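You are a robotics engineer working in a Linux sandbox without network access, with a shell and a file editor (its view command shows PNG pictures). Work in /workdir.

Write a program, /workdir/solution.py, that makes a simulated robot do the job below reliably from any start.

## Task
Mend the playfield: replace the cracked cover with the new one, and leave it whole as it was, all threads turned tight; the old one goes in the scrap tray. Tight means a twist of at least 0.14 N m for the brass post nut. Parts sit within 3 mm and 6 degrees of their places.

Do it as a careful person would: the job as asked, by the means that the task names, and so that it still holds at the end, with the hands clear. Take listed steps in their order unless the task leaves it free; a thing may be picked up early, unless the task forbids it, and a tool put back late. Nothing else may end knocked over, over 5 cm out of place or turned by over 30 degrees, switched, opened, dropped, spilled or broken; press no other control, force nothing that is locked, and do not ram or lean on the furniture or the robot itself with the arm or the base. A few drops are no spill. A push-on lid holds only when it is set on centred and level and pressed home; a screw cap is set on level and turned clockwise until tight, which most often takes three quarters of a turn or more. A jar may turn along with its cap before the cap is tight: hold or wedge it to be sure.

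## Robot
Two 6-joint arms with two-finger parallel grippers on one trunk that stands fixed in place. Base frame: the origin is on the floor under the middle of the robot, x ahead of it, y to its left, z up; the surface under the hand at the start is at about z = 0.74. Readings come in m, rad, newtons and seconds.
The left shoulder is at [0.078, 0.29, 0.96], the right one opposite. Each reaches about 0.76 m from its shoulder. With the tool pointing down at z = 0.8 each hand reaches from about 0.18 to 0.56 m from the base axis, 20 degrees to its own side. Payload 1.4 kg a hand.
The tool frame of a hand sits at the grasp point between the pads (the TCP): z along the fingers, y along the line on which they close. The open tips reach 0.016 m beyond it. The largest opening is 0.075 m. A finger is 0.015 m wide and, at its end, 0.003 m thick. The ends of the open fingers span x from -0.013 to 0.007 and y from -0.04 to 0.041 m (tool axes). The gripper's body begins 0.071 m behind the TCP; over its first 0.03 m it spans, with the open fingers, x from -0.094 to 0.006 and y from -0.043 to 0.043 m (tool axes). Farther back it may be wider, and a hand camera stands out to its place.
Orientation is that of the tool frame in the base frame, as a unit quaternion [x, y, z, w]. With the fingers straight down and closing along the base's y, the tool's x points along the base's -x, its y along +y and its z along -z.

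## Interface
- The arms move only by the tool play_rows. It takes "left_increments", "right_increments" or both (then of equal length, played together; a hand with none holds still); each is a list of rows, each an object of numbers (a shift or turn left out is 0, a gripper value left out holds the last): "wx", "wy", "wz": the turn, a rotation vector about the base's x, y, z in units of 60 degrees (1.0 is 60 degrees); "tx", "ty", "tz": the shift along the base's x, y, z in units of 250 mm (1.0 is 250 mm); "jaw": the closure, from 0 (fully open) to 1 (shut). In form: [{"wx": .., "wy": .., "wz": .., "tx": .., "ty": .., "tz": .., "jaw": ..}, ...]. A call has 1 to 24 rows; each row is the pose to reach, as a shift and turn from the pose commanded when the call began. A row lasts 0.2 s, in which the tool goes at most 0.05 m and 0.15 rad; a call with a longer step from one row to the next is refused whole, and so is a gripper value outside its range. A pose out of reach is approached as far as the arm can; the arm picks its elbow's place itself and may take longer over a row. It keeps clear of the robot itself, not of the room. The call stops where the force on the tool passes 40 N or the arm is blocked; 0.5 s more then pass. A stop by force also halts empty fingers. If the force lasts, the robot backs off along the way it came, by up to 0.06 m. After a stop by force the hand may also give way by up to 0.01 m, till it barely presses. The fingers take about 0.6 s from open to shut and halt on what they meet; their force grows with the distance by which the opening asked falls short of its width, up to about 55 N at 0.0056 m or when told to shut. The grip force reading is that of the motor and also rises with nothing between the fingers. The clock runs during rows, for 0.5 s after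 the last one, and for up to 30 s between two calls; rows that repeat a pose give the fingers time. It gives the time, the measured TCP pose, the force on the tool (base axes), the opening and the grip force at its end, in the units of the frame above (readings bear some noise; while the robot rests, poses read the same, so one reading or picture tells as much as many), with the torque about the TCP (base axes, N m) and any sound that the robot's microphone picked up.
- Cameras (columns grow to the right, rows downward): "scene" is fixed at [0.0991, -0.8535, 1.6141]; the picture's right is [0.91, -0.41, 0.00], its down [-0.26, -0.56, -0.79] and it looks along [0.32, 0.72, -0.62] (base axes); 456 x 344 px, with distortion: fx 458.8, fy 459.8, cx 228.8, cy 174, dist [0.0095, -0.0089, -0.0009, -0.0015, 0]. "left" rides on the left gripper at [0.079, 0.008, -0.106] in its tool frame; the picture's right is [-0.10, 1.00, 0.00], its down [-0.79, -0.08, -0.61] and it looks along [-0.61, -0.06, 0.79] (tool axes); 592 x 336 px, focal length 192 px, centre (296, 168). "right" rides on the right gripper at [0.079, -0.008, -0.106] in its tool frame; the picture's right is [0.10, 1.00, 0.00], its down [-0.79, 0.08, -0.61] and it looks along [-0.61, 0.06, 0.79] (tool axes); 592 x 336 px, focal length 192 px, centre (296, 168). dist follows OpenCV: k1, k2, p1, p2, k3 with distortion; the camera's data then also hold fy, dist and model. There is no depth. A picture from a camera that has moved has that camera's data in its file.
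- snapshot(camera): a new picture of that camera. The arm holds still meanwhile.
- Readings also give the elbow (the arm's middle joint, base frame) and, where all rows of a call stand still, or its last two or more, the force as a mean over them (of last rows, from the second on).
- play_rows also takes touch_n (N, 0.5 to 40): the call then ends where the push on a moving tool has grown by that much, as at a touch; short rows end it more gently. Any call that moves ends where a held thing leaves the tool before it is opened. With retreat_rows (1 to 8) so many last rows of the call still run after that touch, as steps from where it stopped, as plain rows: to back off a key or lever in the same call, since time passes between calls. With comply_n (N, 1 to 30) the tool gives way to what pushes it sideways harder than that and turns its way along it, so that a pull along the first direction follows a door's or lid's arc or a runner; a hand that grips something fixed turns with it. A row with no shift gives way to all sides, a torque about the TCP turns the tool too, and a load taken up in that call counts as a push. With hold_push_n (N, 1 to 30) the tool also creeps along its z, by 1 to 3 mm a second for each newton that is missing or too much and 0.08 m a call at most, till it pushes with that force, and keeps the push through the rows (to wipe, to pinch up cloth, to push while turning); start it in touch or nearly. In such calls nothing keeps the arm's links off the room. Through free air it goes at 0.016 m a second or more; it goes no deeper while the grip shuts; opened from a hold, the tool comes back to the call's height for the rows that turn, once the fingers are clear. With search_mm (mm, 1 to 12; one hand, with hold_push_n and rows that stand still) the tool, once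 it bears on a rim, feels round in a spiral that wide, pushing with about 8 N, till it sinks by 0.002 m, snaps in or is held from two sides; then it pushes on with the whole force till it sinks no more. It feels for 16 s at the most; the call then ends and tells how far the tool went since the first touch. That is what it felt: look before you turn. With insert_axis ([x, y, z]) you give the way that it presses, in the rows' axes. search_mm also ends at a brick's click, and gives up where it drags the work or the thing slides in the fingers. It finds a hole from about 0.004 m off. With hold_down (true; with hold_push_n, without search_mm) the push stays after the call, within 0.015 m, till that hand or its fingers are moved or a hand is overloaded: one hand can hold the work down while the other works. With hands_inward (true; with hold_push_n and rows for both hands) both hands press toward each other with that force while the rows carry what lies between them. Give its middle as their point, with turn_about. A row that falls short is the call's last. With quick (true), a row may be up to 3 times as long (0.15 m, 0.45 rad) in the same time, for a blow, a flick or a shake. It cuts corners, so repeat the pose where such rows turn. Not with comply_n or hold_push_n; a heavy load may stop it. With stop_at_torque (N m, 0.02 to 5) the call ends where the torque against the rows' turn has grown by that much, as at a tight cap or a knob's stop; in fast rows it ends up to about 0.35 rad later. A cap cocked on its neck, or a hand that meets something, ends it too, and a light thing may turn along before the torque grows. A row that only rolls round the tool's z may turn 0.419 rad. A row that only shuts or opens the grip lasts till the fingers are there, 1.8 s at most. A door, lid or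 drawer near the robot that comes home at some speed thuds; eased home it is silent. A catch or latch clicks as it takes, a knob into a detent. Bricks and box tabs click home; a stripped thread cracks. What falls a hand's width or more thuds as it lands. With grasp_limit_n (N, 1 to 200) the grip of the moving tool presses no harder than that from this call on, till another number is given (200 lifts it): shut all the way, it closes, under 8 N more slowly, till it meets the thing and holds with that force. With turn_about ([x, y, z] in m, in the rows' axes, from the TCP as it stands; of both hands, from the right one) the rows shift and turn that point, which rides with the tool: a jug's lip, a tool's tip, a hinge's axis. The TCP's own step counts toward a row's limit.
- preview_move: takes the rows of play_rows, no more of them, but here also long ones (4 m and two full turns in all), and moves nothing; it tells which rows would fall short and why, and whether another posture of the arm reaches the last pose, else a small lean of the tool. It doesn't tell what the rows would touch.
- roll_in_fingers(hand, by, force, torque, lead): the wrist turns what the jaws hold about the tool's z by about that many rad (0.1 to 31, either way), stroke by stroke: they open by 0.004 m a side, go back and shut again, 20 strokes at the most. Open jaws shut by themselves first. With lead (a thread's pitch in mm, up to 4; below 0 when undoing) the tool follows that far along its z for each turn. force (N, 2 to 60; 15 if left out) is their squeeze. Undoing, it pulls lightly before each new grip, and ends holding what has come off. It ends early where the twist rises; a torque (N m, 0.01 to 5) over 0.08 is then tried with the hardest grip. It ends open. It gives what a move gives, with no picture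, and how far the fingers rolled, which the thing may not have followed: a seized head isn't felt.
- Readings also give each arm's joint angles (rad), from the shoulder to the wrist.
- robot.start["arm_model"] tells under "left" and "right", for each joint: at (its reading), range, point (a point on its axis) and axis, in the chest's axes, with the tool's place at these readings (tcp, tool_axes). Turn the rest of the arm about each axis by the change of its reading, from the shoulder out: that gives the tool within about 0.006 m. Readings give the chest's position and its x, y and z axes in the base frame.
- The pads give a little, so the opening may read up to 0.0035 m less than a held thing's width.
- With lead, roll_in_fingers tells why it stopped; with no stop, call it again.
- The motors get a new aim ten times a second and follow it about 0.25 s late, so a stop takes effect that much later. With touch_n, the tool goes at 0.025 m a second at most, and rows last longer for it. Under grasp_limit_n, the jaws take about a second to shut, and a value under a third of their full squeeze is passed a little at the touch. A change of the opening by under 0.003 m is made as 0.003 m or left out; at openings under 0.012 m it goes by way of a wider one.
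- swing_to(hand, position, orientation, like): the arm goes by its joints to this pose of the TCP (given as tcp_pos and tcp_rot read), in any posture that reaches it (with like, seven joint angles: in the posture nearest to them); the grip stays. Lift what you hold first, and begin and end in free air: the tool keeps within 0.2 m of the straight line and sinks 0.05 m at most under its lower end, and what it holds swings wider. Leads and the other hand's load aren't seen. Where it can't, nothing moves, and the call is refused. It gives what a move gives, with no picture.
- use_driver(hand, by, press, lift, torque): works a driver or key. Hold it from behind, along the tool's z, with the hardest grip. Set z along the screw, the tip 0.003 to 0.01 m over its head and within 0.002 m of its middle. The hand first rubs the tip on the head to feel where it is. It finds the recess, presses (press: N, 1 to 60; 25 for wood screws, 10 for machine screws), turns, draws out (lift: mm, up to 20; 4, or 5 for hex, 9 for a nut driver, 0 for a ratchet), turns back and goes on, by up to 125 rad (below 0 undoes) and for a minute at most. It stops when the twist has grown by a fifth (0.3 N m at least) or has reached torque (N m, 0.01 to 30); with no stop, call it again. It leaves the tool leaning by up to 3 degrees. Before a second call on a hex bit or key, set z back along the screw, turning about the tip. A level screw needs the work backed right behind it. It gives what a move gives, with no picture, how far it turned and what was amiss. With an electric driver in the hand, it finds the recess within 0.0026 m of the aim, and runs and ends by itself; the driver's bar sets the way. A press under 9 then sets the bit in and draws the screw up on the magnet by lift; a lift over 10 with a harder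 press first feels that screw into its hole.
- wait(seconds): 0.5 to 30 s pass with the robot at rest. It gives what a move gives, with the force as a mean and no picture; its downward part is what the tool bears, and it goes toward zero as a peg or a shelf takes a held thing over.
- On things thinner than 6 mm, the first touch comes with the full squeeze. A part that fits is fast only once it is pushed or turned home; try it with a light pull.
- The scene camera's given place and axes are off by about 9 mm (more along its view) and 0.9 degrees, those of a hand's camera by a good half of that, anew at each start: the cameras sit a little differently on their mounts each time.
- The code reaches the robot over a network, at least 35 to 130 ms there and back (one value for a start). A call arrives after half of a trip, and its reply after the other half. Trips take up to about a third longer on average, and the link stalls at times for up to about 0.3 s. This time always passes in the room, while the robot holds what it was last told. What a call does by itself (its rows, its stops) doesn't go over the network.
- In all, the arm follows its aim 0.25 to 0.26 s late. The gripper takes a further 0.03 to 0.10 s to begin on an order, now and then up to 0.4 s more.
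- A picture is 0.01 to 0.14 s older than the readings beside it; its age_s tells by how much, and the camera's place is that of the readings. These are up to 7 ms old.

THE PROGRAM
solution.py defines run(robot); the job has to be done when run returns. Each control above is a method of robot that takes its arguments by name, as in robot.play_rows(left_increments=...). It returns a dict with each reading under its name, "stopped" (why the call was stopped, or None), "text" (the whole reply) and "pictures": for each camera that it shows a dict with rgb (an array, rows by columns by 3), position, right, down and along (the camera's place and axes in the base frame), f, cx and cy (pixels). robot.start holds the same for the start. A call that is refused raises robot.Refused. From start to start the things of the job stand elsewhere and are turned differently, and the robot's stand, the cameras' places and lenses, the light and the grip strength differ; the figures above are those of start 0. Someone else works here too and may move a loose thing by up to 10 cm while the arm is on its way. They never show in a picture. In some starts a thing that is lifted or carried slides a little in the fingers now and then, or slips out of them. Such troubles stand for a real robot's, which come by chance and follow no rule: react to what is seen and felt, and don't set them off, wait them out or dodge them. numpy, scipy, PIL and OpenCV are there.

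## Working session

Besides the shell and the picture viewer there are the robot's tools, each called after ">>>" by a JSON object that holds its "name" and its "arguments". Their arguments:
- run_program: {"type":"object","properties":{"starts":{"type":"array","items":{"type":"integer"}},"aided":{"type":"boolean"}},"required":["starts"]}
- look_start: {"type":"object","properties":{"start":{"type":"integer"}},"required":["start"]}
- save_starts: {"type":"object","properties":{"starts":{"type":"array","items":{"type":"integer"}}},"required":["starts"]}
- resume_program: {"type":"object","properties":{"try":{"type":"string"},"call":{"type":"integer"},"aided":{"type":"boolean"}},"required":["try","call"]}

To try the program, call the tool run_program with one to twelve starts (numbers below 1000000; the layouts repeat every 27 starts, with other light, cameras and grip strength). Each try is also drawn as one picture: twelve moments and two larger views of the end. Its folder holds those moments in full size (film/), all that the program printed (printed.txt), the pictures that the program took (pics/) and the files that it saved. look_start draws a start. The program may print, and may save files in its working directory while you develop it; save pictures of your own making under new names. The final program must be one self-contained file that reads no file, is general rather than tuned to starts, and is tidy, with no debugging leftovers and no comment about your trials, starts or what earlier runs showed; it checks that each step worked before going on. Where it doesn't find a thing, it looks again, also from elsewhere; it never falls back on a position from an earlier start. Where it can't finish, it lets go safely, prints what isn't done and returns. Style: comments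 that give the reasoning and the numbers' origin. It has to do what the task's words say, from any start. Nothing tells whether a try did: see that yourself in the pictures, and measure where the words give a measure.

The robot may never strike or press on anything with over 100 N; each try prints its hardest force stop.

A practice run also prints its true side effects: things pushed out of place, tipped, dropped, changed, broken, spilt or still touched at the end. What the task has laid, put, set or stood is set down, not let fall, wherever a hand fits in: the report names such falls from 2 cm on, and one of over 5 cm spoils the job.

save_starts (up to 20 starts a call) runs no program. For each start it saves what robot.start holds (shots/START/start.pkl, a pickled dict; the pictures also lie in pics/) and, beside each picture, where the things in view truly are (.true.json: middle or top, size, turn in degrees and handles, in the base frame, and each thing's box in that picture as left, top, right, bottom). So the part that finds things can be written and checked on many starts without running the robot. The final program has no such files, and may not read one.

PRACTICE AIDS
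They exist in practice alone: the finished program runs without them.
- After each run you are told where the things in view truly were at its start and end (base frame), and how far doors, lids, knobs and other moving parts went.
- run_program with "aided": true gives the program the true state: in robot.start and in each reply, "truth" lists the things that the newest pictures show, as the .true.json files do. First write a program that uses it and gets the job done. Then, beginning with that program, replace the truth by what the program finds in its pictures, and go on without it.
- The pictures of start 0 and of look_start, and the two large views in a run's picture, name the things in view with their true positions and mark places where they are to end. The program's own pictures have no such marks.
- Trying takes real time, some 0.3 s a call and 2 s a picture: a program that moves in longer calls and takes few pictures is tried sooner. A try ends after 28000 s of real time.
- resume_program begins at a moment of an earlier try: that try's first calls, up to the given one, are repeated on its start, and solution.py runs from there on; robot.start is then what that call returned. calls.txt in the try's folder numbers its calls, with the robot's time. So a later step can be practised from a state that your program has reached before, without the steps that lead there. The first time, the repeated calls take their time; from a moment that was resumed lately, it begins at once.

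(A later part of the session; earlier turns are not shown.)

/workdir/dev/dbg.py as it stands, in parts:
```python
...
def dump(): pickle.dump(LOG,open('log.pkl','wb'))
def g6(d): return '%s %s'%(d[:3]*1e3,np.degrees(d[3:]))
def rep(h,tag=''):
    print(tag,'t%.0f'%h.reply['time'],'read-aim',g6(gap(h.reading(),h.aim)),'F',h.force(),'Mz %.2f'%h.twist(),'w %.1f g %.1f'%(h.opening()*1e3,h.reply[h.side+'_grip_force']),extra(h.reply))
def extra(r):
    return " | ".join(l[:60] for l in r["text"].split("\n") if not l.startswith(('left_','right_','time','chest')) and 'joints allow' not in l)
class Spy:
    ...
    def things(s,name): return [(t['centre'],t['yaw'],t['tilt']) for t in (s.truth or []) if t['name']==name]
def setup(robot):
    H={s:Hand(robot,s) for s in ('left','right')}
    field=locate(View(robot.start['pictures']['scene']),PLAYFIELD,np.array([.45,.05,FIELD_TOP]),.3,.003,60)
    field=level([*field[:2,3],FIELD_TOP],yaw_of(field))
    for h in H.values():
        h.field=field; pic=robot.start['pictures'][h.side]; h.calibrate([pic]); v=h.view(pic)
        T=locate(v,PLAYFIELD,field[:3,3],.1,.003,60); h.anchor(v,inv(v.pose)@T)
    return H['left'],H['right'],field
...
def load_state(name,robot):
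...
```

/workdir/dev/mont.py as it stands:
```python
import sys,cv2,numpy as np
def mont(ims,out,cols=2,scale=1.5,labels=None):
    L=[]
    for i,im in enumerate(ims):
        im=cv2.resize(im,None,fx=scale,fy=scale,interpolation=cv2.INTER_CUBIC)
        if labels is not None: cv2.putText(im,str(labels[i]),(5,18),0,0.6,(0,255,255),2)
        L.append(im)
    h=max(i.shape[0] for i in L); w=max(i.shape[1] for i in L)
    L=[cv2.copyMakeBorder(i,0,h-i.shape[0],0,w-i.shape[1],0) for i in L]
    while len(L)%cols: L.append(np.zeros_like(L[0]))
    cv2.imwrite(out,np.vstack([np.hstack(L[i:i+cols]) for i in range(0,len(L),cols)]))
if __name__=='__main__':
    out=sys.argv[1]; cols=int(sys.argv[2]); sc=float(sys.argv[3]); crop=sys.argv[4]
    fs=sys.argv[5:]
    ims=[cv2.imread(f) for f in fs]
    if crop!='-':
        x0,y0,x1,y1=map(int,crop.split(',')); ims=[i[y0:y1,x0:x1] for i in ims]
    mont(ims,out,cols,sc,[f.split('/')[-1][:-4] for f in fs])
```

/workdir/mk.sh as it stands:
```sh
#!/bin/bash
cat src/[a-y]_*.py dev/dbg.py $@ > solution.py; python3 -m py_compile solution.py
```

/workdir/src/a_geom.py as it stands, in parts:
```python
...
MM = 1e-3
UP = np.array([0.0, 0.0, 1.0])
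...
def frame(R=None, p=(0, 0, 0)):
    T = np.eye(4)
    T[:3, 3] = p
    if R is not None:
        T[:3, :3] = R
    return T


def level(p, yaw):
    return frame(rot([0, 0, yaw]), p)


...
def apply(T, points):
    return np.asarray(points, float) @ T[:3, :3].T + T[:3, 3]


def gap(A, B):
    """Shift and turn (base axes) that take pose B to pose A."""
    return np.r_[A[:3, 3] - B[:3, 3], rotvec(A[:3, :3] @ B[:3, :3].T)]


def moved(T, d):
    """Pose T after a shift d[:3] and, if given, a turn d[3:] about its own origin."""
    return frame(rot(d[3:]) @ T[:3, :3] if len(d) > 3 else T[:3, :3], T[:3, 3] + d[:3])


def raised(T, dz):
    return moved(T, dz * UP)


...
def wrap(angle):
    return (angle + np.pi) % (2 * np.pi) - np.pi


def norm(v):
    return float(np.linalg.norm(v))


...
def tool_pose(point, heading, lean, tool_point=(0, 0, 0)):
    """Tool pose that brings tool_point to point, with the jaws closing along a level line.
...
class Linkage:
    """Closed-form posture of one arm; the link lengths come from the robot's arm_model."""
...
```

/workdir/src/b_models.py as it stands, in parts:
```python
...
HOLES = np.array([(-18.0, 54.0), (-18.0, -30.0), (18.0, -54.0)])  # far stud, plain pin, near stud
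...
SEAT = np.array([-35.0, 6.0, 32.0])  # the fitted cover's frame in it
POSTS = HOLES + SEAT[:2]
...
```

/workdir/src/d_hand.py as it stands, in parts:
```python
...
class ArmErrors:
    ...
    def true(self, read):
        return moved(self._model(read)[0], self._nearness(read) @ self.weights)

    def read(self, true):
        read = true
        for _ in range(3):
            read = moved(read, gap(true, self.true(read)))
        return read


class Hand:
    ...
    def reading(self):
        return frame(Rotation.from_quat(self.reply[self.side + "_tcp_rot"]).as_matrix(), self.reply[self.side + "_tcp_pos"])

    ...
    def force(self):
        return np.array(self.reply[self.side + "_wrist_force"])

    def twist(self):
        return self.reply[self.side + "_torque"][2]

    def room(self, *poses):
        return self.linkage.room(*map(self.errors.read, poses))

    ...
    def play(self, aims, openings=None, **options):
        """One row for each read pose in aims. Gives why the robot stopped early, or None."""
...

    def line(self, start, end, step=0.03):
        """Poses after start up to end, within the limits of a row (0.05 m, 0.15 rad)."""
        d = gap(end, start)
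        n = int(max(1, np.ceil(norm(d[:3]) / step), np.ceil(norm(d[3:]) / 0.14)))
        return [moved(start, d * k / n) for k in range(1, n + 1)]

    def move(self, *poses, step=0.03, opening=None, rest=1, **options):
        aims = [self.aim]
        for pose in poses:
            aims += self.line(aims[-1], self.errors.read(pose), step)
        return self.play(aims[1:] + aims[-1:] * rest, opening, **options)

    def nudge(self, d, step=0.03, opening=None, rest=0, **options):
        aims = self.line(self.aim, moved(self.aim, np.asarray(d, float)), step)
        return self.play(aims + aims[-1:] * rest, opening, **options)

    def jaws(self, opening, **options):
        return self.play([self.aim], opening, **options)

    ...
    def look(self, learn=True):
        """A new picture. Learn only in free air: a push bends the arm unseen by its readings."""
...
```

```bash
cd /workdir && cut -c1-150 runs/010_start0/printed.txt | head -38
```

```text
z 16 t204 read-aim [-0.9 -0.4 -0.1] [-0.4 -0.3  0.3] F [-2.9  2.5  0.5] Mz -0.01 w 19.1 g 10.0 
   seen-target [-0.8 -0.6 -0. ] [-0.4 -0.2  0.1] ([0.444, 0.027, 0.82], -68.0, 0)
z 12 t205 read-aim [-0.6 -0.2  0.8] [-0.5 -0.3  0.2] F [0.1 0.4 1. ] Mz 0.01 w 19.1 g 9.9 
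   seen-target [-0.7 -0.8  0.8] [-0.4 -0.3  0.1] ([0.444, 0.027, 0.817], -68.0, 1)
z 10 t207 read-aim [-0.8  0.2  1. ] [-0.5 -0.3  0.2] F [-0.2  0.6  0.8] Mz -0.02 w 19.1 g 10.2 
   seen-target [-1.1 -0.4  0.6] [-0.4 -0.3  0.1] ([0.444, 0.027, 0.815], -68.0, 1)
z 8 t208 read-aim [-0.6  0.2  1.3] [-0.5 -0.3  0.2] F [-1.2  0.   0.9] Mz 0.01 w 19.1 g 9.8 
   seen-target [-0.8 -0.5  0.8] [-0.4 -0.2  0.1] ([0.444, 0.027, 0.813], -68.0, 1)
z 6 t209 read-aim [-0.8  0.2  0.4] [-0.5 -0.3  0.2] F [ 2.2 -1.4  1.9] Mz -0.01 w 19.1 g 9.5 
   seen-target [-1.  -0.4 -0.1] [-0.5 -0.3  0.1] ([0.444, 0.027, 0.81], -69.0, 1)
z 4 t210 read-aim [0.  0.2 1.3] [-0.4 -0.5  0.2] F [-3.5  2.7  0.3] Mz 0.01 w 19.1 g 9.8 
   seen-target [-0.2 -0.5  0.9] [-0.4 -0.4  0.1] ([0.445, 0.027, 0.809], -69.0, 1)
z 2 t211 read-aim [-0.5  0.   1.9] [-0.4 -0.5  0.1] F [ 3.3 -2.1  3.2] Mz 0.01 w 19.1 g 9.5 
   seen-target [-0.3 -0.6  1.7] [-0.4 -0.4  0.2] ([0.445, 0.027, 0.808], -69.0, 0)
z 0 t212 read-aim [-0.4  0.3  3.5] [-0.5 -0.4  0.2] F [ 5.3 -4.5  6.7] Mz 0.02 w 19.1 g 10.5 
   seen-target [-0.3 -0.5  3.6] [-0.4 -0.4  0.1] ([0.445, 0.027, 0.808], -69.0, 0)
turn 0 t219 read-aim [0.1 0.1 1.1] [0.3 0.  0.6] F [ 4.4 -2.7  2. ] Mz -0.01 w 19.1 g 10.1 
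   seen-target [0.6 0.4 0.5] [0.3 0.2 0.6] ([0.445, 0.027, 0.807], 91.0, 0) z 2.6
turn 1 t236 read-aim [ 0.8  0.6 -1. ] [ 0.5 -0.1  1. ] F [ 1.1 -1.  -0.6] Mz 0.08 w 19.3 g 12.0 
   seen-target [ 1.2  1.  -2. ] [ 0.5 -0.   0.9] ([0.445, 0.027, 0.807], -107.0, 0) z 4.1
turn 2 t253 read-aim [ 0.9  0.6 -1.2] [ 0.6 -0.2  0.8] F [ 3.8 -3.1  1.2] Mz 0.07 w 19.0 g 13.3 
   seen-target [ 1.8  1.5 -2.2] [0.6 0.  0.9] ([0.445, 0.027, 0.806], 58.0, 0) z 3.6
turn 3 t270 read-aim [0.8 0.2 0.1] [0.3 0.  0.6] F [ 5.9 -2.9  2.1] Mz 0.04 w 19.3 g 11.6 
   seen-target [ 1.3  1.  -0.7] [0.3 0.2 0.7] ([0.445, 0.027, 0.806], -141.0, 0) z 3.2
turn 4 t287 read-aim [ 0.7  0.5 -0.3] [ 0.6 -0.1  0.7] F [ 5.3 -3.8  2.5] Mz 0.04 w 19.3 g 11.4 
   seen-target [ 1.4  1.3 -1. ] [ 0.6 -0.   0.7] ([0.445, 0.027, 0.806], 22.0, 0) z 2.7
turn 5 t304 read-aim [ 0.8  0.5 -0.7] [ 0.4 -0.2  0.9] F [ 5.7 -4.7  0.5] Mz 0.04 w 19.1 g 8.6 
   seen-target [ 1.5  1.3 -1.7] [ 0.5 -0.   0.9] ([0.445, 0.027, 0.805], -178.0, 0) z 2.3
turn 6 t320 read-aim [0.7 0.9 0. ] [ 0.4 -0.2  0.7] F [-1.8  0.9  0.1] Mz 0.01 w 19.4 g 11.0 
   seen-target [ 1.3  1.2 -0.8] [ 0.5 -0.2  0.7] ([0.445, 0.027, 0.805], -16.0, 0) z 1.8
turn 7 t337 read-aim [0.9 0.4 0.1] [ 0.7 -0.3  0.6] F [ 7.3 -5.   1.3] Mz 0.08 w 19.1 g 9.2 
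   seen-target [ 1.8  1.6 -1.2] [ 0.7 -0.3  0.6] ([0.445, 0.027, 0.804], 149.0, 0) z 1.4
turn 8 t354 read-aim [ 0.6  0.2 -1.4] [ 0.5 -0.1  0.6] F [ 4.  -2.8 -0.1] Mz 0.12 w 19.3 g 12.8 
   seen-target [ 1.2  0.9 -2.6] [0.6 0.1 0.7] ([0.445, 0.027, 0.804], -50.0, 0) z 0.9
turn 9 t371 read-aim [ 0.3  0.4 -0.4] [0.6 0.  0.7] F [-5.4  3.7 -0.7] Mz 0.02 w 19.2 g 13.1 
   seen-target [ 1.1  1.  -0.9] [0.4 0.1 0.8] ([0.445, 0.027, 0.803], 113.0, 0) z 0.5
turn 10 t388 read-aim [-0.4 -0.3 -1.6] [0.4 0.2 1.1] F [-5.6  4.4  0. ] Mz 0.08 w 19.3 g 9.0 
   seen-target [ 0.4  0.2 -2.4] [0.3 0.3 1.1] ([0.445, 0.027, 0.803], -68.0, 0) z 0.1
```

```bash
cd /workdir
cat > dev/e8.py <<'EOF'
def run(robot):
    robot=Spy(robot); L,R,field=setup(robot)
    R.move(tool_pose([.22,-.3,1.0],0,0))
    post=apply(field,[*POSTS[2]*MM,SEAT[2]*MM]); G=(0,0,.010)
    lean=np.radians(15); a0,a1=np.radians([-70,40])
    for hd,dz in ((0,.055),(a0,.035),(0,.035),(a1,.035)):
        T=tool_pose(post+dz*UP,hd,lean,G); L.move(T,opening=.034); v=L.look()
    P=lambda a,z: tool_pose(post+(.0096+z)*UP,a,lean,G)
    N=lambda: min(robot.things('brass post nut'),key=lambda t:norm(t[0]-post))
    for g in (20,30,40,200):
        L.jaws(.032); L.move(P(a1,0),step=.01); L.jaws(0,grasp_limit_n=g); M=[];lag=[];ex=''
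        for a in np.radians(np.arange(30,-70,-10)):
            L.move(P(a,0),rest=0); M.append(L.twist()); lag.append(np.degrees(gap(L.reading(),L.aim)[5])); ex+=extra(L.reply)
        v=L.look(False); print('limit',g,'g %.0f'%L.reply['left_grip_force'],'Mz',np.round(np.array(M)*100).astype(int),'lag %.1f'%np.mean(lag),N(),ex)
    L.jaws(.032); L.nudge([0,0,.03]); L.look()
EOF
./mk.sh dev/e8.py
```

```text
(no output)
```

>>> {"name": "run_program", "arguments": {"starts": [0,1,3,13,24,10], "aided": true}}

```text
start 0: the program ran to its end; ended at 83 s after 68 calls; force stops 0; side effects: none; picture: runs/011_start0/film.png
truly, at the start (base frame, m): new cover middle [0.388, 0.198, 0.755], turned -79.0 degrees; brass post nut middle [0.543, 0.084, 0.803], turned -78.0 degrees; brass post nut middle [0.445, 0.027, 0.803], turned -78.0 degrees; cracked cover middle [0.494, 0.056, 0.794], turned -78.0 degrees; scrap top [0.535, -0.176, 0.744], turned -78.0 degrees; cover rest middle [0.38, 0.202, 0.747], turned -79.0 degrees; scrap tray middle [0.535, -0.176, 0.752], turned -78.0 degrees
truly, at the end (base frame, m): new cover middle [0.388, 0.198, 0.755], turned -79.0 degrees; brass post nut middle [0.543, 0.084, 0.803], turned -78.0 degrees; brass post nut middle [0.445, 0.027, 0.803], turned -102.0 degrees; cracked cover middle [0.494, 0.056, 0.794], turned -78.0 degrees; scrap top [0.535, -0.176, 0.744], turned -78.0 degrees; cover rest middle [0.38, 0.202, 0.747], turned -79.0 degrees; scrap tray middle [0.535, -0.176, 0.752], turned -78.0 degrees; playfield leaflet middle [0.734, 0.069, 0.873], turned -78.0 degrees; long shooter spring middle [0.573, -0.434, 0.784], turned -78.0 degrees
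limit 20 g 16 Mz [10 22 10 10 22 16  8 17 17 15] lag 1.3 ([0.445, 0.027, 0.803], -79.0, 0) 
limit 30 g 29 Mz [15 36 24 20 24 25 23 25 35 22] lag 1.6 ([0.445, 0.027, 0.803], -84.0, 0) 
limit 40 g 33 Mz [20 22 31 23 21 30 30 22 33 24] lag 1.8 ([0.445, 0.027, 0.803], -87.0, 0) 
limit 200 g 55 Mz [48 30 34 59 52 27 50 54 30 40] lag 2.6 ([0.445, 0.027, 0.803], -102.0, 0)

start 1: the program ran to its end; ended at 77 s after 68 calls; force stops 0; side effects: none; picture: runs/011_start1/film.png
truly, at the start (base frame, m): new cover middle [0.487, 0.285, 0.755], turned -48.0 degrees; brass post nut middle [0.508, 0.119, 0.803], turned -78.0 degrees; brass post nut middle [0.409, 0.062, 0.803], turned -78.0 degrees; cracked cover middle [0.459, 0.091, 0.794], turned -78.0 degrees; scrap top [0.5, -0.14, 0.744], turned -78.0 degrees; cover rest middle [0.478, 0.284, 0.747], turned -48.0 degrees; scrap tray middle [0.5, -0.14, 0.752], turned -78.0 degrees; playfield leaflet middle [0.698, 0.104, 0.873], turned -78.0 degrees
truly, at the end (base frame, m): new cover middle [0.487, 0.285, 0.755], turned -48.0 degrees; brass post nut middle [0.508, 0.119, 0.803], turned -78.0 degrees; brass post nut middle [0.409, 0.062, 0.803], turned -98.0 degrees; cracked cover middle [0.459, 0.091, 0.794], turned -78.0 degrees; scrap top [0.5, -0.14, 0.744], turned -78.0 degrees; scrap tray middle [0.5, -0.14, 0.752], turned -78.0 degrees; cover rest middle [0.478, 0.284, 0.747], turned -48.0 degrees; playfield leaflet middle [0.698, 0.104, 0.873], turned -78.0 degrees; long shooter spring middle [0.538, -0.398, 0.784], turned -78.0 degrees
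limit 20 g 17 Mz [12 19 16 13 17 14 15 15 15  9] lag 0.9 ([0.409, 0.062, 0.803], -79.0, 0) 
limit 30 g 29 Mz [11 30 22 14 27 22 15 24 32 11] lag 1.4 ([0.409, 0.062, 0.803], -82.0, 0) 
limit 40 g 38 Mz [17 23 31 19 25 35 21 22 35 23] lag 1.7 ([0.409, 0.062, 0.803], -87.0, 0) 
limit 200 g 58 Mz [38 17 38 51 38 22 57 34 22 48] lag 2.2 ([0.409, 0.062, 0.803], -98.0, 0)

start 3: the program ran to its end; ended at 81 s after 68 calls; force stops 0; side effects: none; picture: runs/011_start3/film.png
truly, at the start (base frame, m): new cover middle [0.491, 0.381, 0.755], turned -66.0 degrees; brass post nut middle [0.543, 0.226, 0.803], turned -78.0 degrees; brass post nut middle [0.445, 0.169, 0.803], turned -78.0 degrees; cracked cover middle [0.494, 0.197, 0.794], turned -78.0 degrees; scrap top [0.535, -0.034, 0.744], turned -78.0 degrees; cover rest middle [0.482, 0.384, 0.747], turned -66.0 degrees; scrap tray middle [0.535, -0.034, 0.752], turned -78.0 degrees; long shooter spring middle [0.573, -0.292, 0.784], turned -78.0 degrees; playfield leaflet middle [0.734, 0.211, 0.873], turned -78.0 degrees
truly, at the end (base frame, m): new cover middle [0.491, 0.381, 0.755], turned -66.0 degrees; brass post nut middle [0.543, 0.226, 0.803], turned -78.0 degrees; brass post nut middle [0.445, 0.169, 0.803], turned -104.0 degrees; cracked cover middle [0.494, 0.197, 0.794], turned -78.0 degrees; scrap top [0.535, -0.034, 0.744], turned -78.0 degrees; cover rest middle [0.482, 0.384, 0.747], turned -66.0 degrees; scrap tray middle [0.535, -0.034, 0.752], turned -78.0 degrees; playfield leaflet middle [0.734, 0.211, 0.873], turned -78.0 degrees; long shooter spring middle [0.573, -0.292, 0.784], turned -78.0 degrees; short barrel spring middle [0.583, -0.341, 0.759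], turned -78.0 degrees
limit 20 g 17 Mz [ 2 19 19 16 19 19  9 30 18 14] lag 1.0 ([0.445, 0.169, 0.803], -79.0, 0) 
limit 30 g 31 Mz [15 34 30  9 26 31 29 24 31 25] lag 1.5 ([0.445, 0.169, 0.803], -87.0, 0) 
limit 40 g 38 Mz [29 16 39 32 22 35 32 17 33 30] lag 1.8 ([0.445, 0.169, 0.803], -90.0, 0) 
limit 200 g 58 Mz [57 50 26 48 57 32 36 56 39 31] lag 2.7 ([0.445, 0.169, 0.803], -104.0, 0)

start 13: the program ran to its end; ended at 77 s after 68 calls; force stops 0; side effects: none; picture: runs/011_start13/film.png
truly, at the start (base frame, m): new cover middle [0.489, 0.161, 0.755], turned -62.0 degrees; brass post nut middle [0.543, 0.013, 0.803], turned -78.0 degrees; brass post nut middle [0.445, -0.044, 0.803], turned -78.0 degrees; cracked cover middle [0.494, -0.015, 0.794], turned -78.0 degrees; scrap top [0.535, -0.247, 0.744], turned -78.0 degrees; cover rest middle [0.48, 0.163, 0.747], turned -62.0 degrees; scrap tray middle [0.535, -0.247, 0.752], turned -78.0 degrees
truly, at the end (base frame, m): new cover middle [0.489, 0.161, 0.755], turned -62.0 degrees; brass post nut middle [0.543, 0.013, 0.803], turned -78.0 degrees; brass post nut middle [0.445, -0.044, 0.803], turned -98.0 degrees; cracked cover middle [0.494, -0.015, 0.794], turned -78.0 degrees; scrap top [0.535, -0.247, 0.744], turned -78.0 degrees; cover rest middle [0.48, 0.163, 0.747], turned -62.0 degrees; scrap tray middle [0.535, -0.247, 0.752], turned -78.0 degrees; playfield leaflet middle [0.734, -0.002, 0.873], turned -78.0 degrees
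limit 20 g 16 Mz [11 20 13 16 15 19 11 23 14 18] lag 1.1 ([0.445, -0.044, 0.803], -79.0, 0) 
limit 30 g 29 Mz [10 30 29 17 28 28 19 28 23 21] lag 1.6 ([0.445, -0.044, 0.803], -85.0, 0) 
limit 40 g 37 Mz [18 25 37 23 21 34 20 24 33 26] lag 1.7 ([0.445, -0.044, 0.803], -87.0, 0) 
limit 200 g 57 Mz [51 27 41 56 37 21 58 39 23 44] lag 2.5 ([0.445, -0.044, 0.803], -98.0, 0)

start 24: the program ran to its end; ended at 83 s after 68 calls; force stops 0; side effects: none; picture: runs/011_start24/film.png
truly, at the start (base frame, m): new cover middle [0.249, 0.313, 0.755], turned -70.0 degrees; brass post nut middle [0.472, 0.226, 0.803], turned -78.0 degrees; brass post nut middle [0.374, 0.169, 0.803], turned -78.0 degrees; cracked cover middle [0.423, 0.197, 0.794], turned -78.0 degrees; scrap top [0.465, -0.034, 0.744], turned -78.0 degrees; cover rest middle [0.24, 0.316, 0.747], turned -70.0 degrees; scrap tray middle [0.465, -0.034, 0.752], turned -78.0 degrees; long shooter spring middle [0.502, -0.292, 0.784], turned -78.0 degrees; playfield leaflet middle [0.663, 0.211, 0.873], turned -78.0 degrees
truly, at the end (base frame, m): new cover middle [0.249, 0.313, 0.755], turned -70.0 degrees; brass post nut middle [0.472, 0.226, 0.803], turned -78.0 degrees; brass post nut middle [0.374, 0.169, 0.803], turned -97.0 degrees; cracked cover middle [0.423, 0.197, 0.794], turned -78.0 degrees; scrap top [0.465, -0.034, 0.744], turned -78.0 degrees; cover rest middle [0.24, 0.316, 0.747], turned -70.0 degrees; scrap tray middle [0.465, -0.034, 0.752], turned -78.0 degrees; playfield leaflet middle [0.663, 0.211, 0.873], turned -78.0 degrees; long shooter spring middle [0.502, -0.292, 0.784], turned -78.0 degrees; short barrel spring middle [0.512, -0.341, 0.759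], turned -78.0 degrees; spring peg block middle [0.512, -0.341, 0.75], turned -78.0 degrees; brass shooter collar middle [0.522, -0.39, 0.755], turned -78.0 degrees
limit 20 g 17 Mz [ 2 18  6 11 20 15 15 21 12 12] lag 1.0 ([0.374, 0.169, 0.803], -79.0, 0) 
limit 30 g 33 Mz [13 35 28 10 22 34 21 21 26 21] lag 1.6 ([0.374, 0.169, 0.803], -86.0, 0) 
limit 40 g 37 Mz [21 24 34 28 20 36 25 18 36 23] lag 1.8 ([0.374, 0.169, 0.803], -88.0, 0) 
limit 200 g 53 Mz [39 24 49 48 35 25 52 30 25 52] lag 2.3 ([0.374, 0.169, 0.803], -97.0, 0)

start 10: the program ran to its end; ended at 84 s after 68 calls; force stops 0; side effects: none; picture: runs/011_start10/film.png
truly, at the start (base frame, m): new cover middle [0.518, 0.351, 0.755], turned -56.0 degrees; brass post nut middle [0.579, 0.19, 0.803], turned -78.0 degrees; brass post nut middle [0.48, 0.133, 0.803], turned -78.0 degrees; cracked cover middle [0.529, 0.162, 0.794], turned -78.0 degrees; scrap top [0.571, -0.07, 0.744], turned -78.0 degrees; cover rest middle [0.509, 0.353, 0.747], turned -56.0 degrees; scrap tray middle [0.571, -0.07, 0.752], turned -78.0 degrees
truly, at the end (base frame, m): new cover middle [0.518, 0.351, 0.755], turned -56.0 degrees; brass post nut middle [0.579, 0.19, 0.803], turned -78.0 degrees; brass post nut middle [0.48, 0.133, 0.803], turned -97.0 degrees; cracked cover middle [0.529, 0.162, 0.794], turned -78.0 degrees; scrap top [0.571, -0.07, 0.744], turned -78.0 degrees; cover rest middle [0.509, 0.353, 0.747], turned -56.0 degrees; scrap tray middle [0.571, -0.07, 0.752], turned -78.0 degrees; playfield leaflet middle [0.769, 0.175, 0.873], turned -78.0 degrees; long shooter spring middle [0.608, -0.327, 0.784], turned -78.0 degrees
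limit 20 g 16 Mz [ 4 27 19  6 20 15 13 24 12  9] lag 1.0 ([0.48, 0.133, 0.803], -79.0, 0) 
limit 30 g 30 Mz [12 29 29 18 23 30 18 24 31 15] lag 1.4 ([0.48, 0.133, 0.803], -84.0, 0) 
limit 40 g 34 Mz [15 23 27 20 23 36 19 24 32 23] lag 1.6 ([0.48, 0.133, 0.803], -86.0, 0) 
limit 200 g 56 Mz [44 23 42 51 34 19 52 38 23 49] lag 2.3 ([0.48, 0.133, 0.803], -97.0, 0)
```

```bash
nproc; free -g | head -2
```

```text
2
               total        used        free      shared  buff/cache   available
Mem:               3           0           3           0           0           3
```

```bash
cd /workdir && for d in runs/011_*; do echo $d $(stat -c %y $d/solution.py | cut -c12-19) $(stat -c %y $d/pics/000_left.png | cut -c12-19) $(stat -c %y $(ls $d/pics/*.png | tail -1) | cut -c12-19) $(stat -c %y $d/printed.txt | cut -c12-19); done; ls -l --time-style=full-iso runs/009_start0/pics/*.png | awk '{print substr($7,1,8), $9}' | sed -n '1p;4p;8p;9p;10p;11p;12p;$p'
```

```text
runs/011_start0 22:54:44 00:00:00 00:00:00 22:58:20
runs/011_start1 22:55:07 00:00:00 00:00:00 22:58:18
runs/011_start10 22:54:44 00:00:00 00:00:00 22:58:22
runs/011_start13 22:55:10 00:00:00 00:00:00 22:58:23
runs/011_start24 22:54:43 00:00:00 00:00:00 22:58:22
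runs/011_start3 22:54:44 00:00:00 00:00:00 22:58:15
00:00:00 runs/009_start0/pics/000_left.png
00:00:00 runs/009_start0/pics/004_left.png
00:00:00 runs/009_start0/pics/014_left.png
00:00:00 runs/009_start0/pics/020_left.png
00:00:00 runs/009_start0/pics/029_left.png
00:00:00 runs/009_start0/pics/038_left.png
00:00:00 runs/009_start0/pics/047_left.png
00:00:00 runs/009_start0/pics/119_left.png
```

```bash
cd /workdir
cat > dev/lib.py <<'EOF'
import glob,pickle,json,sys
import numpy as np
exec(''.join(open(f).read() for f in sorted(glob.glob('/workdir/src/[a-y]_*.py'))))
np.set_printoptions(precision=1, suppress=True, linewidth=170)
sys.path.insert(0,'/workdir/dev')
from mont import mont
def start(n): return pickle.load(open(f'/workdir/shots/{n}/start.pkl','rb'))
def truth(n):
    out={}
    for c in ('scene','left','right'):
        for t in json.load(open(f'/workdir/shots/{n}/pics/000_{c}.true.json'))['things']:
            if 'centre' in t: out.setdefault(t['name'],t)
    return out
def tpose(t,z): return level([*t['centre'][:2],z],np.radians(t['yaw']))
def tfield(n): return tpose(truth(n)['cracked cover'],.796)@frame(None,-SEAT*MM)
EOF
cat > dev/r1.py <<'EOF'
exec(open('/workdir/dev/lib.py').read())
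G=(0,0,.010); r=np.radians
for n in range(27):
    s=start(n); t=truth(n); LK={k:Linkage(s,k) for k in ('left','right')}
    old=tpose(t['cracked cover'],.796); new=tpose(t['new cover'],.757); tray=tpose(t['scrap tray'],.751)
    def grip(C,lean,flip=0,dz=0,dy=0): return raised(C@tool_pose([-.0075,-.003,0],r(99.2+180*flip+dy),r(lean),G),dz)
    line='%2d old(%.2f %.2f) new(%.2f %.2f %4.0f)'%(n,*old[:2,3],*new[:2,3],t['new cover']['yaw'])
    for side in ('left','right'):
        ok=[l for l in range(0,55,5) if LK[side].room(grip(old,l),grip(old,l,dz=.035),grip(tray,l),grip(tray,l,dz=.07))>.08]
        line+=' | %s scrap %s'%(side[0],(ok[0],ok[-1]) if ok else None)
    ok=[l for l in range(0,55,5) if LK['left'].room(grip(old,l),grip(old,l,dz=.035),grip(new,l),grip(new,l,dz=.07))>.08]
    print(line,'| new',(ok[0],ok[-1]) if ok else None, 'base',LK['left'].base*1e3)
EOF
python3 dev/r1.py
```

```text
 0 old(0.49 0.06) new(0.39 0.20  -79) | l scrap None | r scrap (25, 50) | new (5, 50) base [ 60.  300.1 959.9]
 1 old(0.46 0.09) new(0.49 0.28  -48) | l scrap None | r scrap (25, 50) | new (0, 50) base [ 59.9 299.9 959.9]
 2 old(0.46 0.09) new(0.31 0.22  -69) | l scrap None | r scrap (25, 50) | new (0, 50) base [ 59.8 299.9 960. ]
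 3 old(0.49 0.20) new(0.49 0.38  -66) | l scrap (35, 50) | r scrap (50, 50) | new (0, 50) base [ 60.  299.9 960. ]
 4 old(0.46 0.09) new(0.39 0.27  -88) | l scrap None | r scrap (25, 50) | new (0, 50) base [ 60.  300.1 960.2]
 5 old(0.46 0.09) new(0.39 0.25  -65) | l scrap None | r scrap (25, 50) | new (0, 50) base [ 60.  300.2 960. ]
 6 old(0.46 0.02) new(0.38 0.19 -101) | l scrap None | r scrap (15, 50) | new (0, 50) base [ 60.  300.  959.9]
 7 old(0.46 0.16) new(0.33 0.28  -71) | l scrap (40, 50) | r scrap (40, 50) | new (0, 50) base [ 59.9 300.1 959.9]
 8 old(0.46 0.16) new(0.32 0.30  -89) | l scrap (40, 50) | r scrap (40, 50) | new (0, 40) base [ 60.  300.1 959.9]
 9 old(0.49 0.06) new(0.34 0.18  -85) | l scrap None | r scrap (25, 50) | new (5, 50) base [ 59.7 299.9 960.1]
10 old(0.53 0.16) new(0.52 0.35  -56) | l scrap None | r scrap (50, 50) | new (5, 50) base [ 59.9 299.9 960.1]
11 old(0.46 0.02) new(0.29 0.14  -39) | l scrap None | r scrap (15, 50) | new (0, 35) base [ 60.1 299.9 960.1]
12 old(0.46 0.09) new(0.42 0.26  -75) | l scrap None | r scrap (25, 50) | new (0, 50) base [ 60.2 300.2 959.9]
13 old(0.49 -0.01) new(0.49 0.16  -62) | l scrap None | r scrap (15, 50) | new (20, 50) base [ 59.9 300.  960. ]
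14 old(0.46 0.02) new(0.43 0.18  -70) | l scrap None | r scrap (15, 50) | new (0, 50) base [ 60.1 300.1 960.2]
15 old(0.49 0.06) new(0.33 0.16  -45) | l scrap None | r scrap (25, 50) | new (5, 50) base [ 59.9 300.  959.9]
16 old(0.49 -0.01) new(0.47 0.17 -115) | l scrap None | r scrap (15, 50) | new (20, 50) base [ 60.1 300.1 959.9]
17 old(0.46 0.09) new(0.46 0.28  -95) | l scrap None | r scrap (25, 50) | new (0, 50) base [ 60. 300. 960.]
18 old(0.46 0.09) new(0.34 0.23  -56) | l scrap None | r scrap (25, 50) | new (0, 50) base [ 60.1 300.  959.9]
19 old(0.46 0.16) new(0.33 0.31 -117) | l scrap (40, 50) | r scrap (40, 50) | new (0, 45) base [ 60.2 299.9 960. ]
20 old(0.49 0.06) new(0.38 0.22  -50) | l scrap None | r scrap (25, 50) | new (5, 50) base [ 60. 300. 960.]
21 old(0.46 0.09) new(0.36 0.24  -74) | l scrap None | r scrap (25, 50) | new (0, 50) base [ 60.1 299.9 960.1]
22 old(0.46 0.02) new(0.34 0.17  -90) | l scrap None | r scrap (15, 50) | new (0, 50) base [ 59.8 300.2 960.1]
23 old(0.49 0.06) new(0.48 0.23  -80) | l scrap None | r scrap (25, 50) | new (5, 50) base [ 60.2 300.1 960.1]
24 old(0.42 0.20) new(0.25 0.31  -70) | l scrap (15, 50) | r scrap (40, 50) | new (0, 25) base [ 59.9 300.  959.9]
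25 old(0.46 0.16) new(0.38 0.34  -91) | l scrap (40, 50) | r scrap (40, 50) | new (0, 50) base [ 59.9 300.1 960.1]
26 old(0.46 0.09) new(0.39 0.24  -70) | l scrap None | r scrap (25, 50) | new (0, 50) base [ 59.9 300.  959.8]
```

```bash
cd /workdir && cat > dev/r2.py <<'EOF'
exec(open('/workdir/dev/lib.py').read())
G=(0,0,.010); r=np.radians
for n in (0,1,3,6,7,10,13,24):
    s=start(n); t=truth(n); LK={k:Linkage(s,k) for k in ('left','right')}
    old=tpose(t['cracked cover'],.796); tray=tpose(t['scrap tray'],.751)
    line='%2d'%n
    for name,pt,hd in (('bis',[-.0075,-.003,0],99.2),('bis-15',[-.0055,-.015,0],99.2),('pin',[-.0054,-.0258,0],108.4)):
      grip=lambda C,lean,dz=0: raised(C@tool_pose(pt,r(hd),r(lean),G),dz)
      for side in ('left','right'):
        res=None
        for l in range(0,55,5):
            if LK[side].room(grip(old,l),grip(old,l,dz=.03))<.05: continue
            best=None
            for d in range(-50,30,10):
              for x in range(-30,31,10):
                for y in range(-40,41,10):
                    C=level([x*MM,y*MM,0],r(d)); h=apply(C,np.c_[HOLES,[0,0,0]]*MM)/MM
                    if (np.abs(h[:,0]).max()+11.5>52-8) or (np.abs(h[:,1]).max()+11.5>82-8): continue
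                    rm=LK[side].room(grip(tray@C,l),grip(tray@C,l,dz=.05))
                    if rm>.05 and (best is None or rm>best[0]): best=(round(rm,2),d,x,y)
            if best: res=(l,best[1]); break
        line+=' | %s %s %s'%(name,side[0],res)
    print(line)
EOF
python3 dev/r2.py
```

```text
 0 | bis l None | bis r (25, 10) | bis-15 l (50, -40) | bis-15 r (20, 10) | pin l (50, -40) | pin r (20, -10)
 1 | bis l (40, -40) | bis r (25, 10) | bis-15 l (35, -40) | bis-15 r (20, 10) | pin l (35, -40) | pin r (20, -10)
 3 | bis l (25, -30) | bis r (50, -10) | bis-15 l (25, -30) | bis-15 r (50, -10) | pin l (20, -30) | pin r (45, 10)
 6 | bis l None | bis r (10, 10) | bis-15 l None | bis-15 r (10, 10) | pin l None | pin r (5, 10)
 7 | bis l (25, -30) | bis r (40, -20) | bis-15 l (25, -30) | bis-15 r (35, -10) | pin l (20, -30) | pin r (30, 0)
10 | bis l (40, -30) | bis r (50, 10) | bis-15 l (35, -30) | bis-15 r (45, 10) | pin l (35, -40) | pin r (40, 10)
13 | bis l None | bis r (15, 10) | bis-15 l None | bis-15 r (10, 10) | pin l None | pin r (10, 10)
24 | bis l (5, 10) | bis r (40, -10) | bis-15 l (5, 10) | bis-15 r (40, -20) | pin l (0, 10) | pin r (35, -20)
```

```bash
cd /workdir && python3 dev/mont.py v/a.png 4 2.2 200,80,380,220 $(for s in 0 1 3 13 24 10; do ls runs/011_start$s/pics/*left.png | sed -n '2p;6p'; done)
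```

```text
(no output)
```

View /workdir/v/a.png

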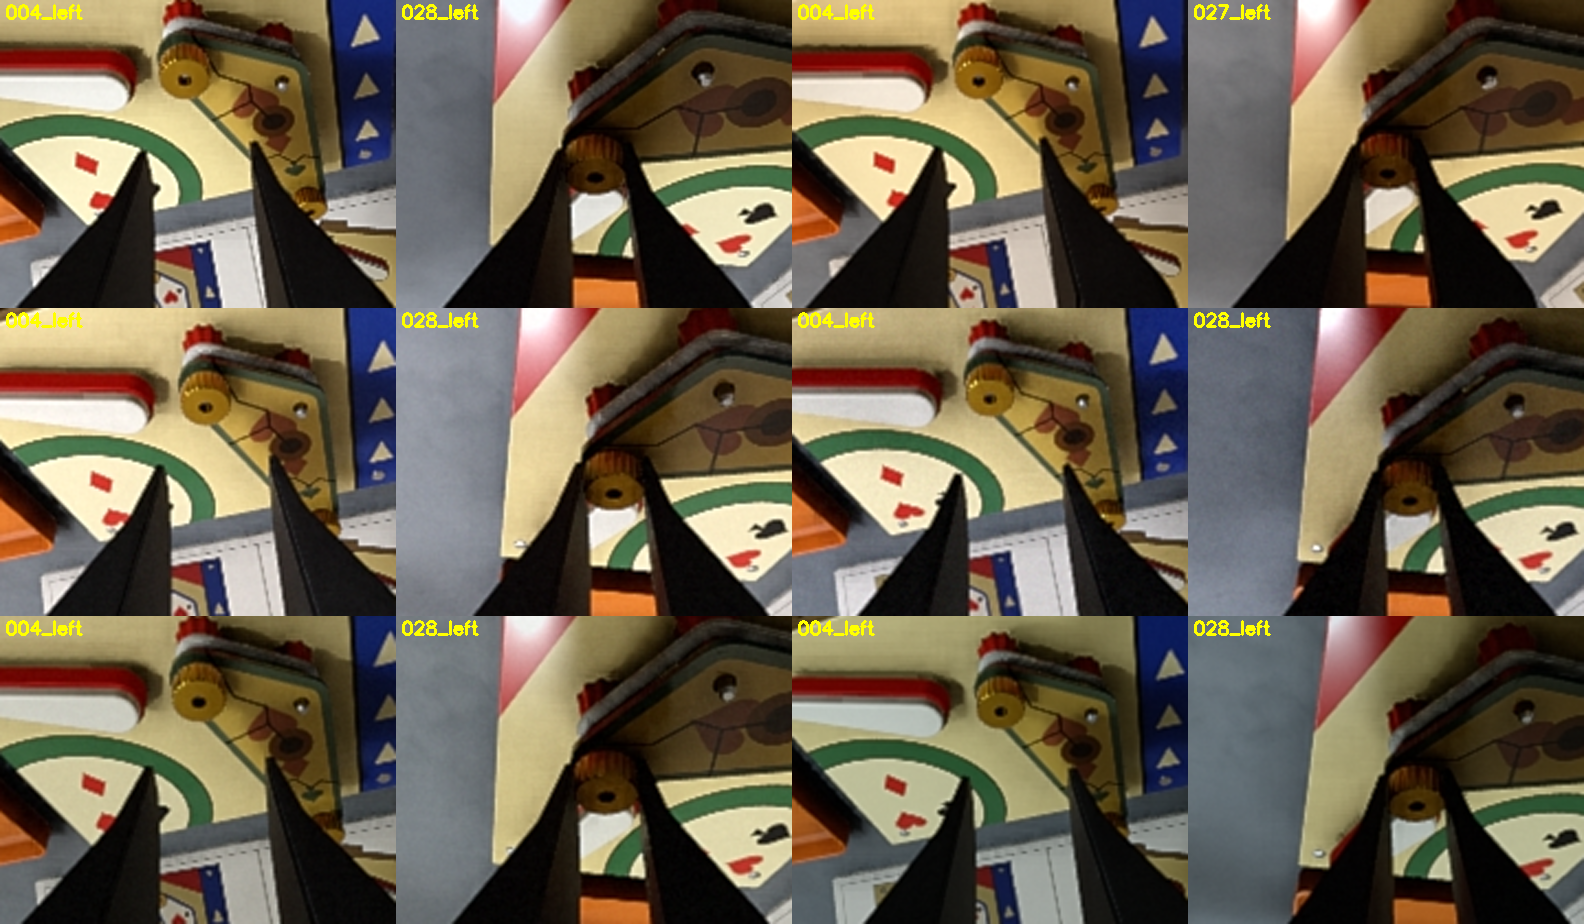

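```bash
cd /workdir && cat > dev/s1.py <<'EOF'
exec(open('/workdir/dev/lib.py').read())
ims=[]
for s in (0,1,3,13,24,10):
    fs=sorted(glob.glob(f'runs/011_start{s}/pics/*left.png'))
    for f in (fs[1],fs[5]):
        im=cv2.imread(f)[80:220,200:380].astype(np.float32); im=cv2.GaussianBlur(im,(0,0),.7); b,g,r=im.transpose(2,0,1)
        sat=(r-b)/(r+4); hue=(g-b)/np.maximum(r-b,1)
        o=cv2.applyColorMap(np.clip((sat-.3)/.7*255,0,255).astype(np.uint8),cv2.COLORMAP_JET); o[(hue<.4)|(hue>.95)]=0
        ims.append(o)
mont(ims,'v/a.png',4,2.0)
EOF
python3 dev/s1.py
```

```text
(no output)
```

View /workdir/v/a.png

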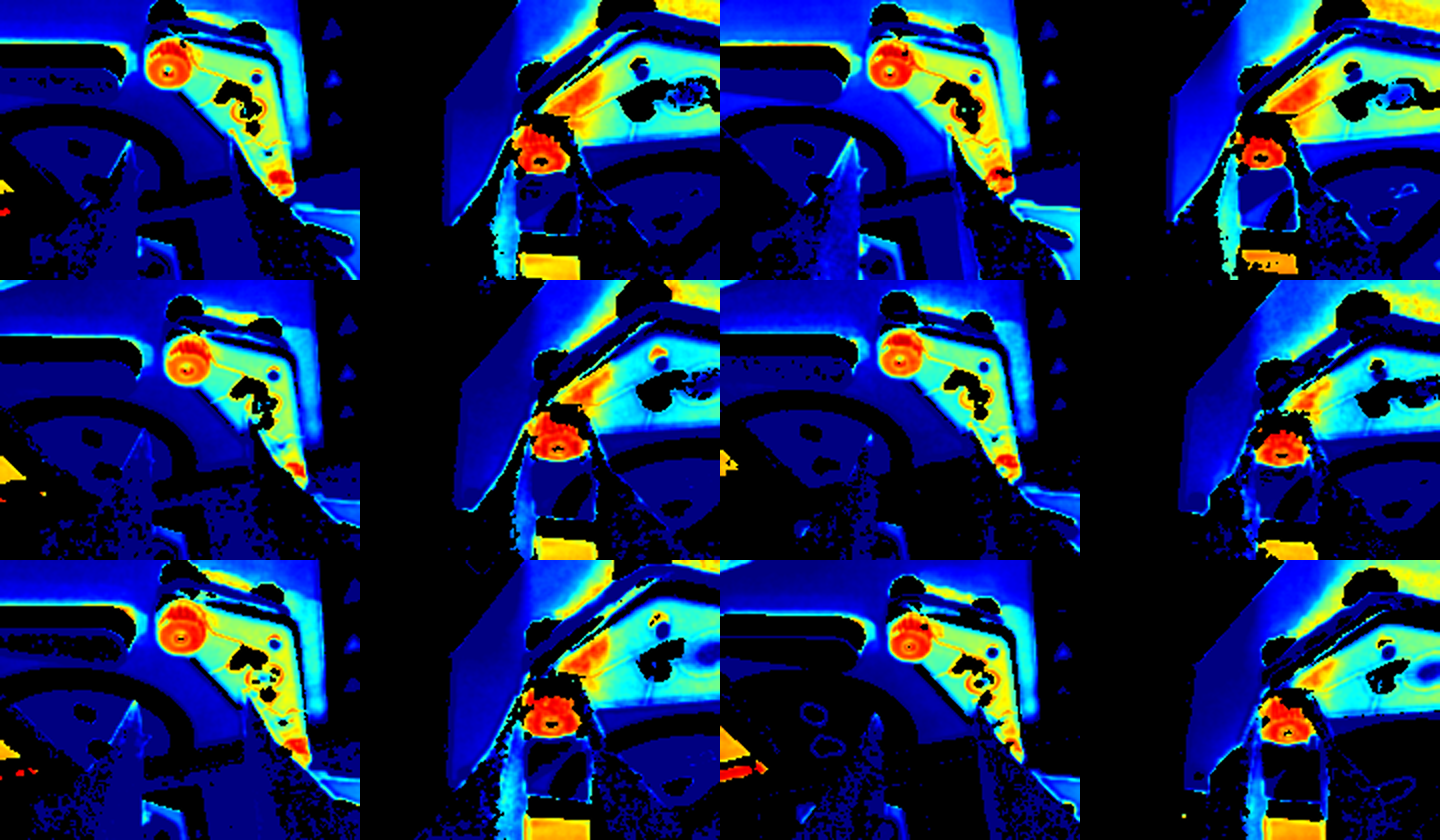

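```bash
cd /workdir && python3 - <<'EOF'
s=open('src/d_hand.py').read()
old=s[s.index("    def line(self"):s.index("    def nudge(self")]
new='''    def line(self, start, end, step=0.03, turn=0.14):
        """Poses after start up to end, within the limits of a row (0.05 m, 0.15 rad).

        The heading goes the way round that the wrist can, which may be the longer one.
        """
        swing = self.linkage.heading(end) - self.linkage.heading(start)
        rest = gap(moved(end, np.r_[0, 0, 0, -swing * UP]), start)
        n = int(max(1, np.ceil(norm(rest[:3]) / step), np.ceil(np.hypot(norm(rest[3:]), swing) / turn * 1.05)))
        return [moved(moved(start, rest * k / n), np.r_[0, 0, 0, swing * k / n * UP]) for k in range(1, n + 1)]

    def move(self, *poses, step=0.03, opening=None, rest=1, **options):
        aims = [self.aim]
        for pose in poses:
            aims += self.line(aims[-1], self.errors.read(pose), step, 0.4 if options.get("quick") else 0.14)
        return self.play(aims[1:] + aims[-1:] * rest, opening, **options)

'''
s=s.replace(old,new); open('src/d_hand.py','w').write(s)
s=open('src/a_geom.py').read()
s=s.replace('''    def room(self, *poses):
''','''    def outward(self, point):
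        return np.arctan2(point[1] - self.base[1], point[0] - self.base[0])

    def heading(self, T):
        """The direction square to the closing line, within half a turn of the arm's own."""
        out = self.outward(T[:3, 3])
        return out + wrap(np.arctan2(-T[0, 1], T[1, 1]) - out)

    def room(self, *poses):
''')
open('src/a_geom.py','w').write(s)
EOF
cat > dev/e9.py <<'EOF'
def run(robot):
    robot=Spy(robot); L,R,field=load_state('/workdir/runs/009_start0/state.pkl',robot)
    post=apply(field,[*POSTS[2]*MM,SEAT[2]*MM]); G=(0,0,.010)
    lean=np.radians(10); a0,a1=np.radians([-135,65])
    P=lambda a,z,d=(0,0): tool_pose(post+(.0096+z)*UP+np.array([*d,0])*MM,a,lean,G)
    N=lambda: min(robot.things('brass post nut'),key=lambda t:norm(t[0]-post))
    for d in ((2,0),(3,0),(4,0),(0,2),(0,-3),(0,4),(-2,0),(-3.5,0)):
        L.move(P(a1,.016,d),step=.004); v=L.look(); print(d,'above',g6(gap(v.tool,P(a1,.016))),N())
        L.move(P(a1,.002,d),step=.002,rest=2); v=L.look(False); print('      down',g6(gap(v.tool,P(a1,.0))),N(),L.force(),extra(L.reply))
        L.move(P(a1,.016,d),step=.004)
    L.move(P(a1,.016),step=.004); L.move(P(a1,.002),step=.002)
    z=.004
    for k,turn in enumerate((.14,.25,.35,.4)):
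        n=int((a1-a0)/turn)+1; t=L.reply['time']
        L.move(*[P(a,z) for a in np.linspace(a1,a0,n+1)[1:]],quick=True); rep(L,'turn %.2f'%turn); v=L.look(False); print('    ',g6(gap(v.tool,P(a0,z))),N())
        z-=.00045
        L.jaws(.032); L.move(*[P(a,z) for a in np.linspace(a0,a1,n+1)[1:]],quick=True); rep(L,' back'); v=L.look(); print('    ',g6(gap(v.tool,P(a1,z))),N())
        L.jaws(0,grasp_limit_n=30); print('time',L.reply['time']-t)
    dump()
EOF
./mk.sh dev/e9.py
```

```text
(no output)
```

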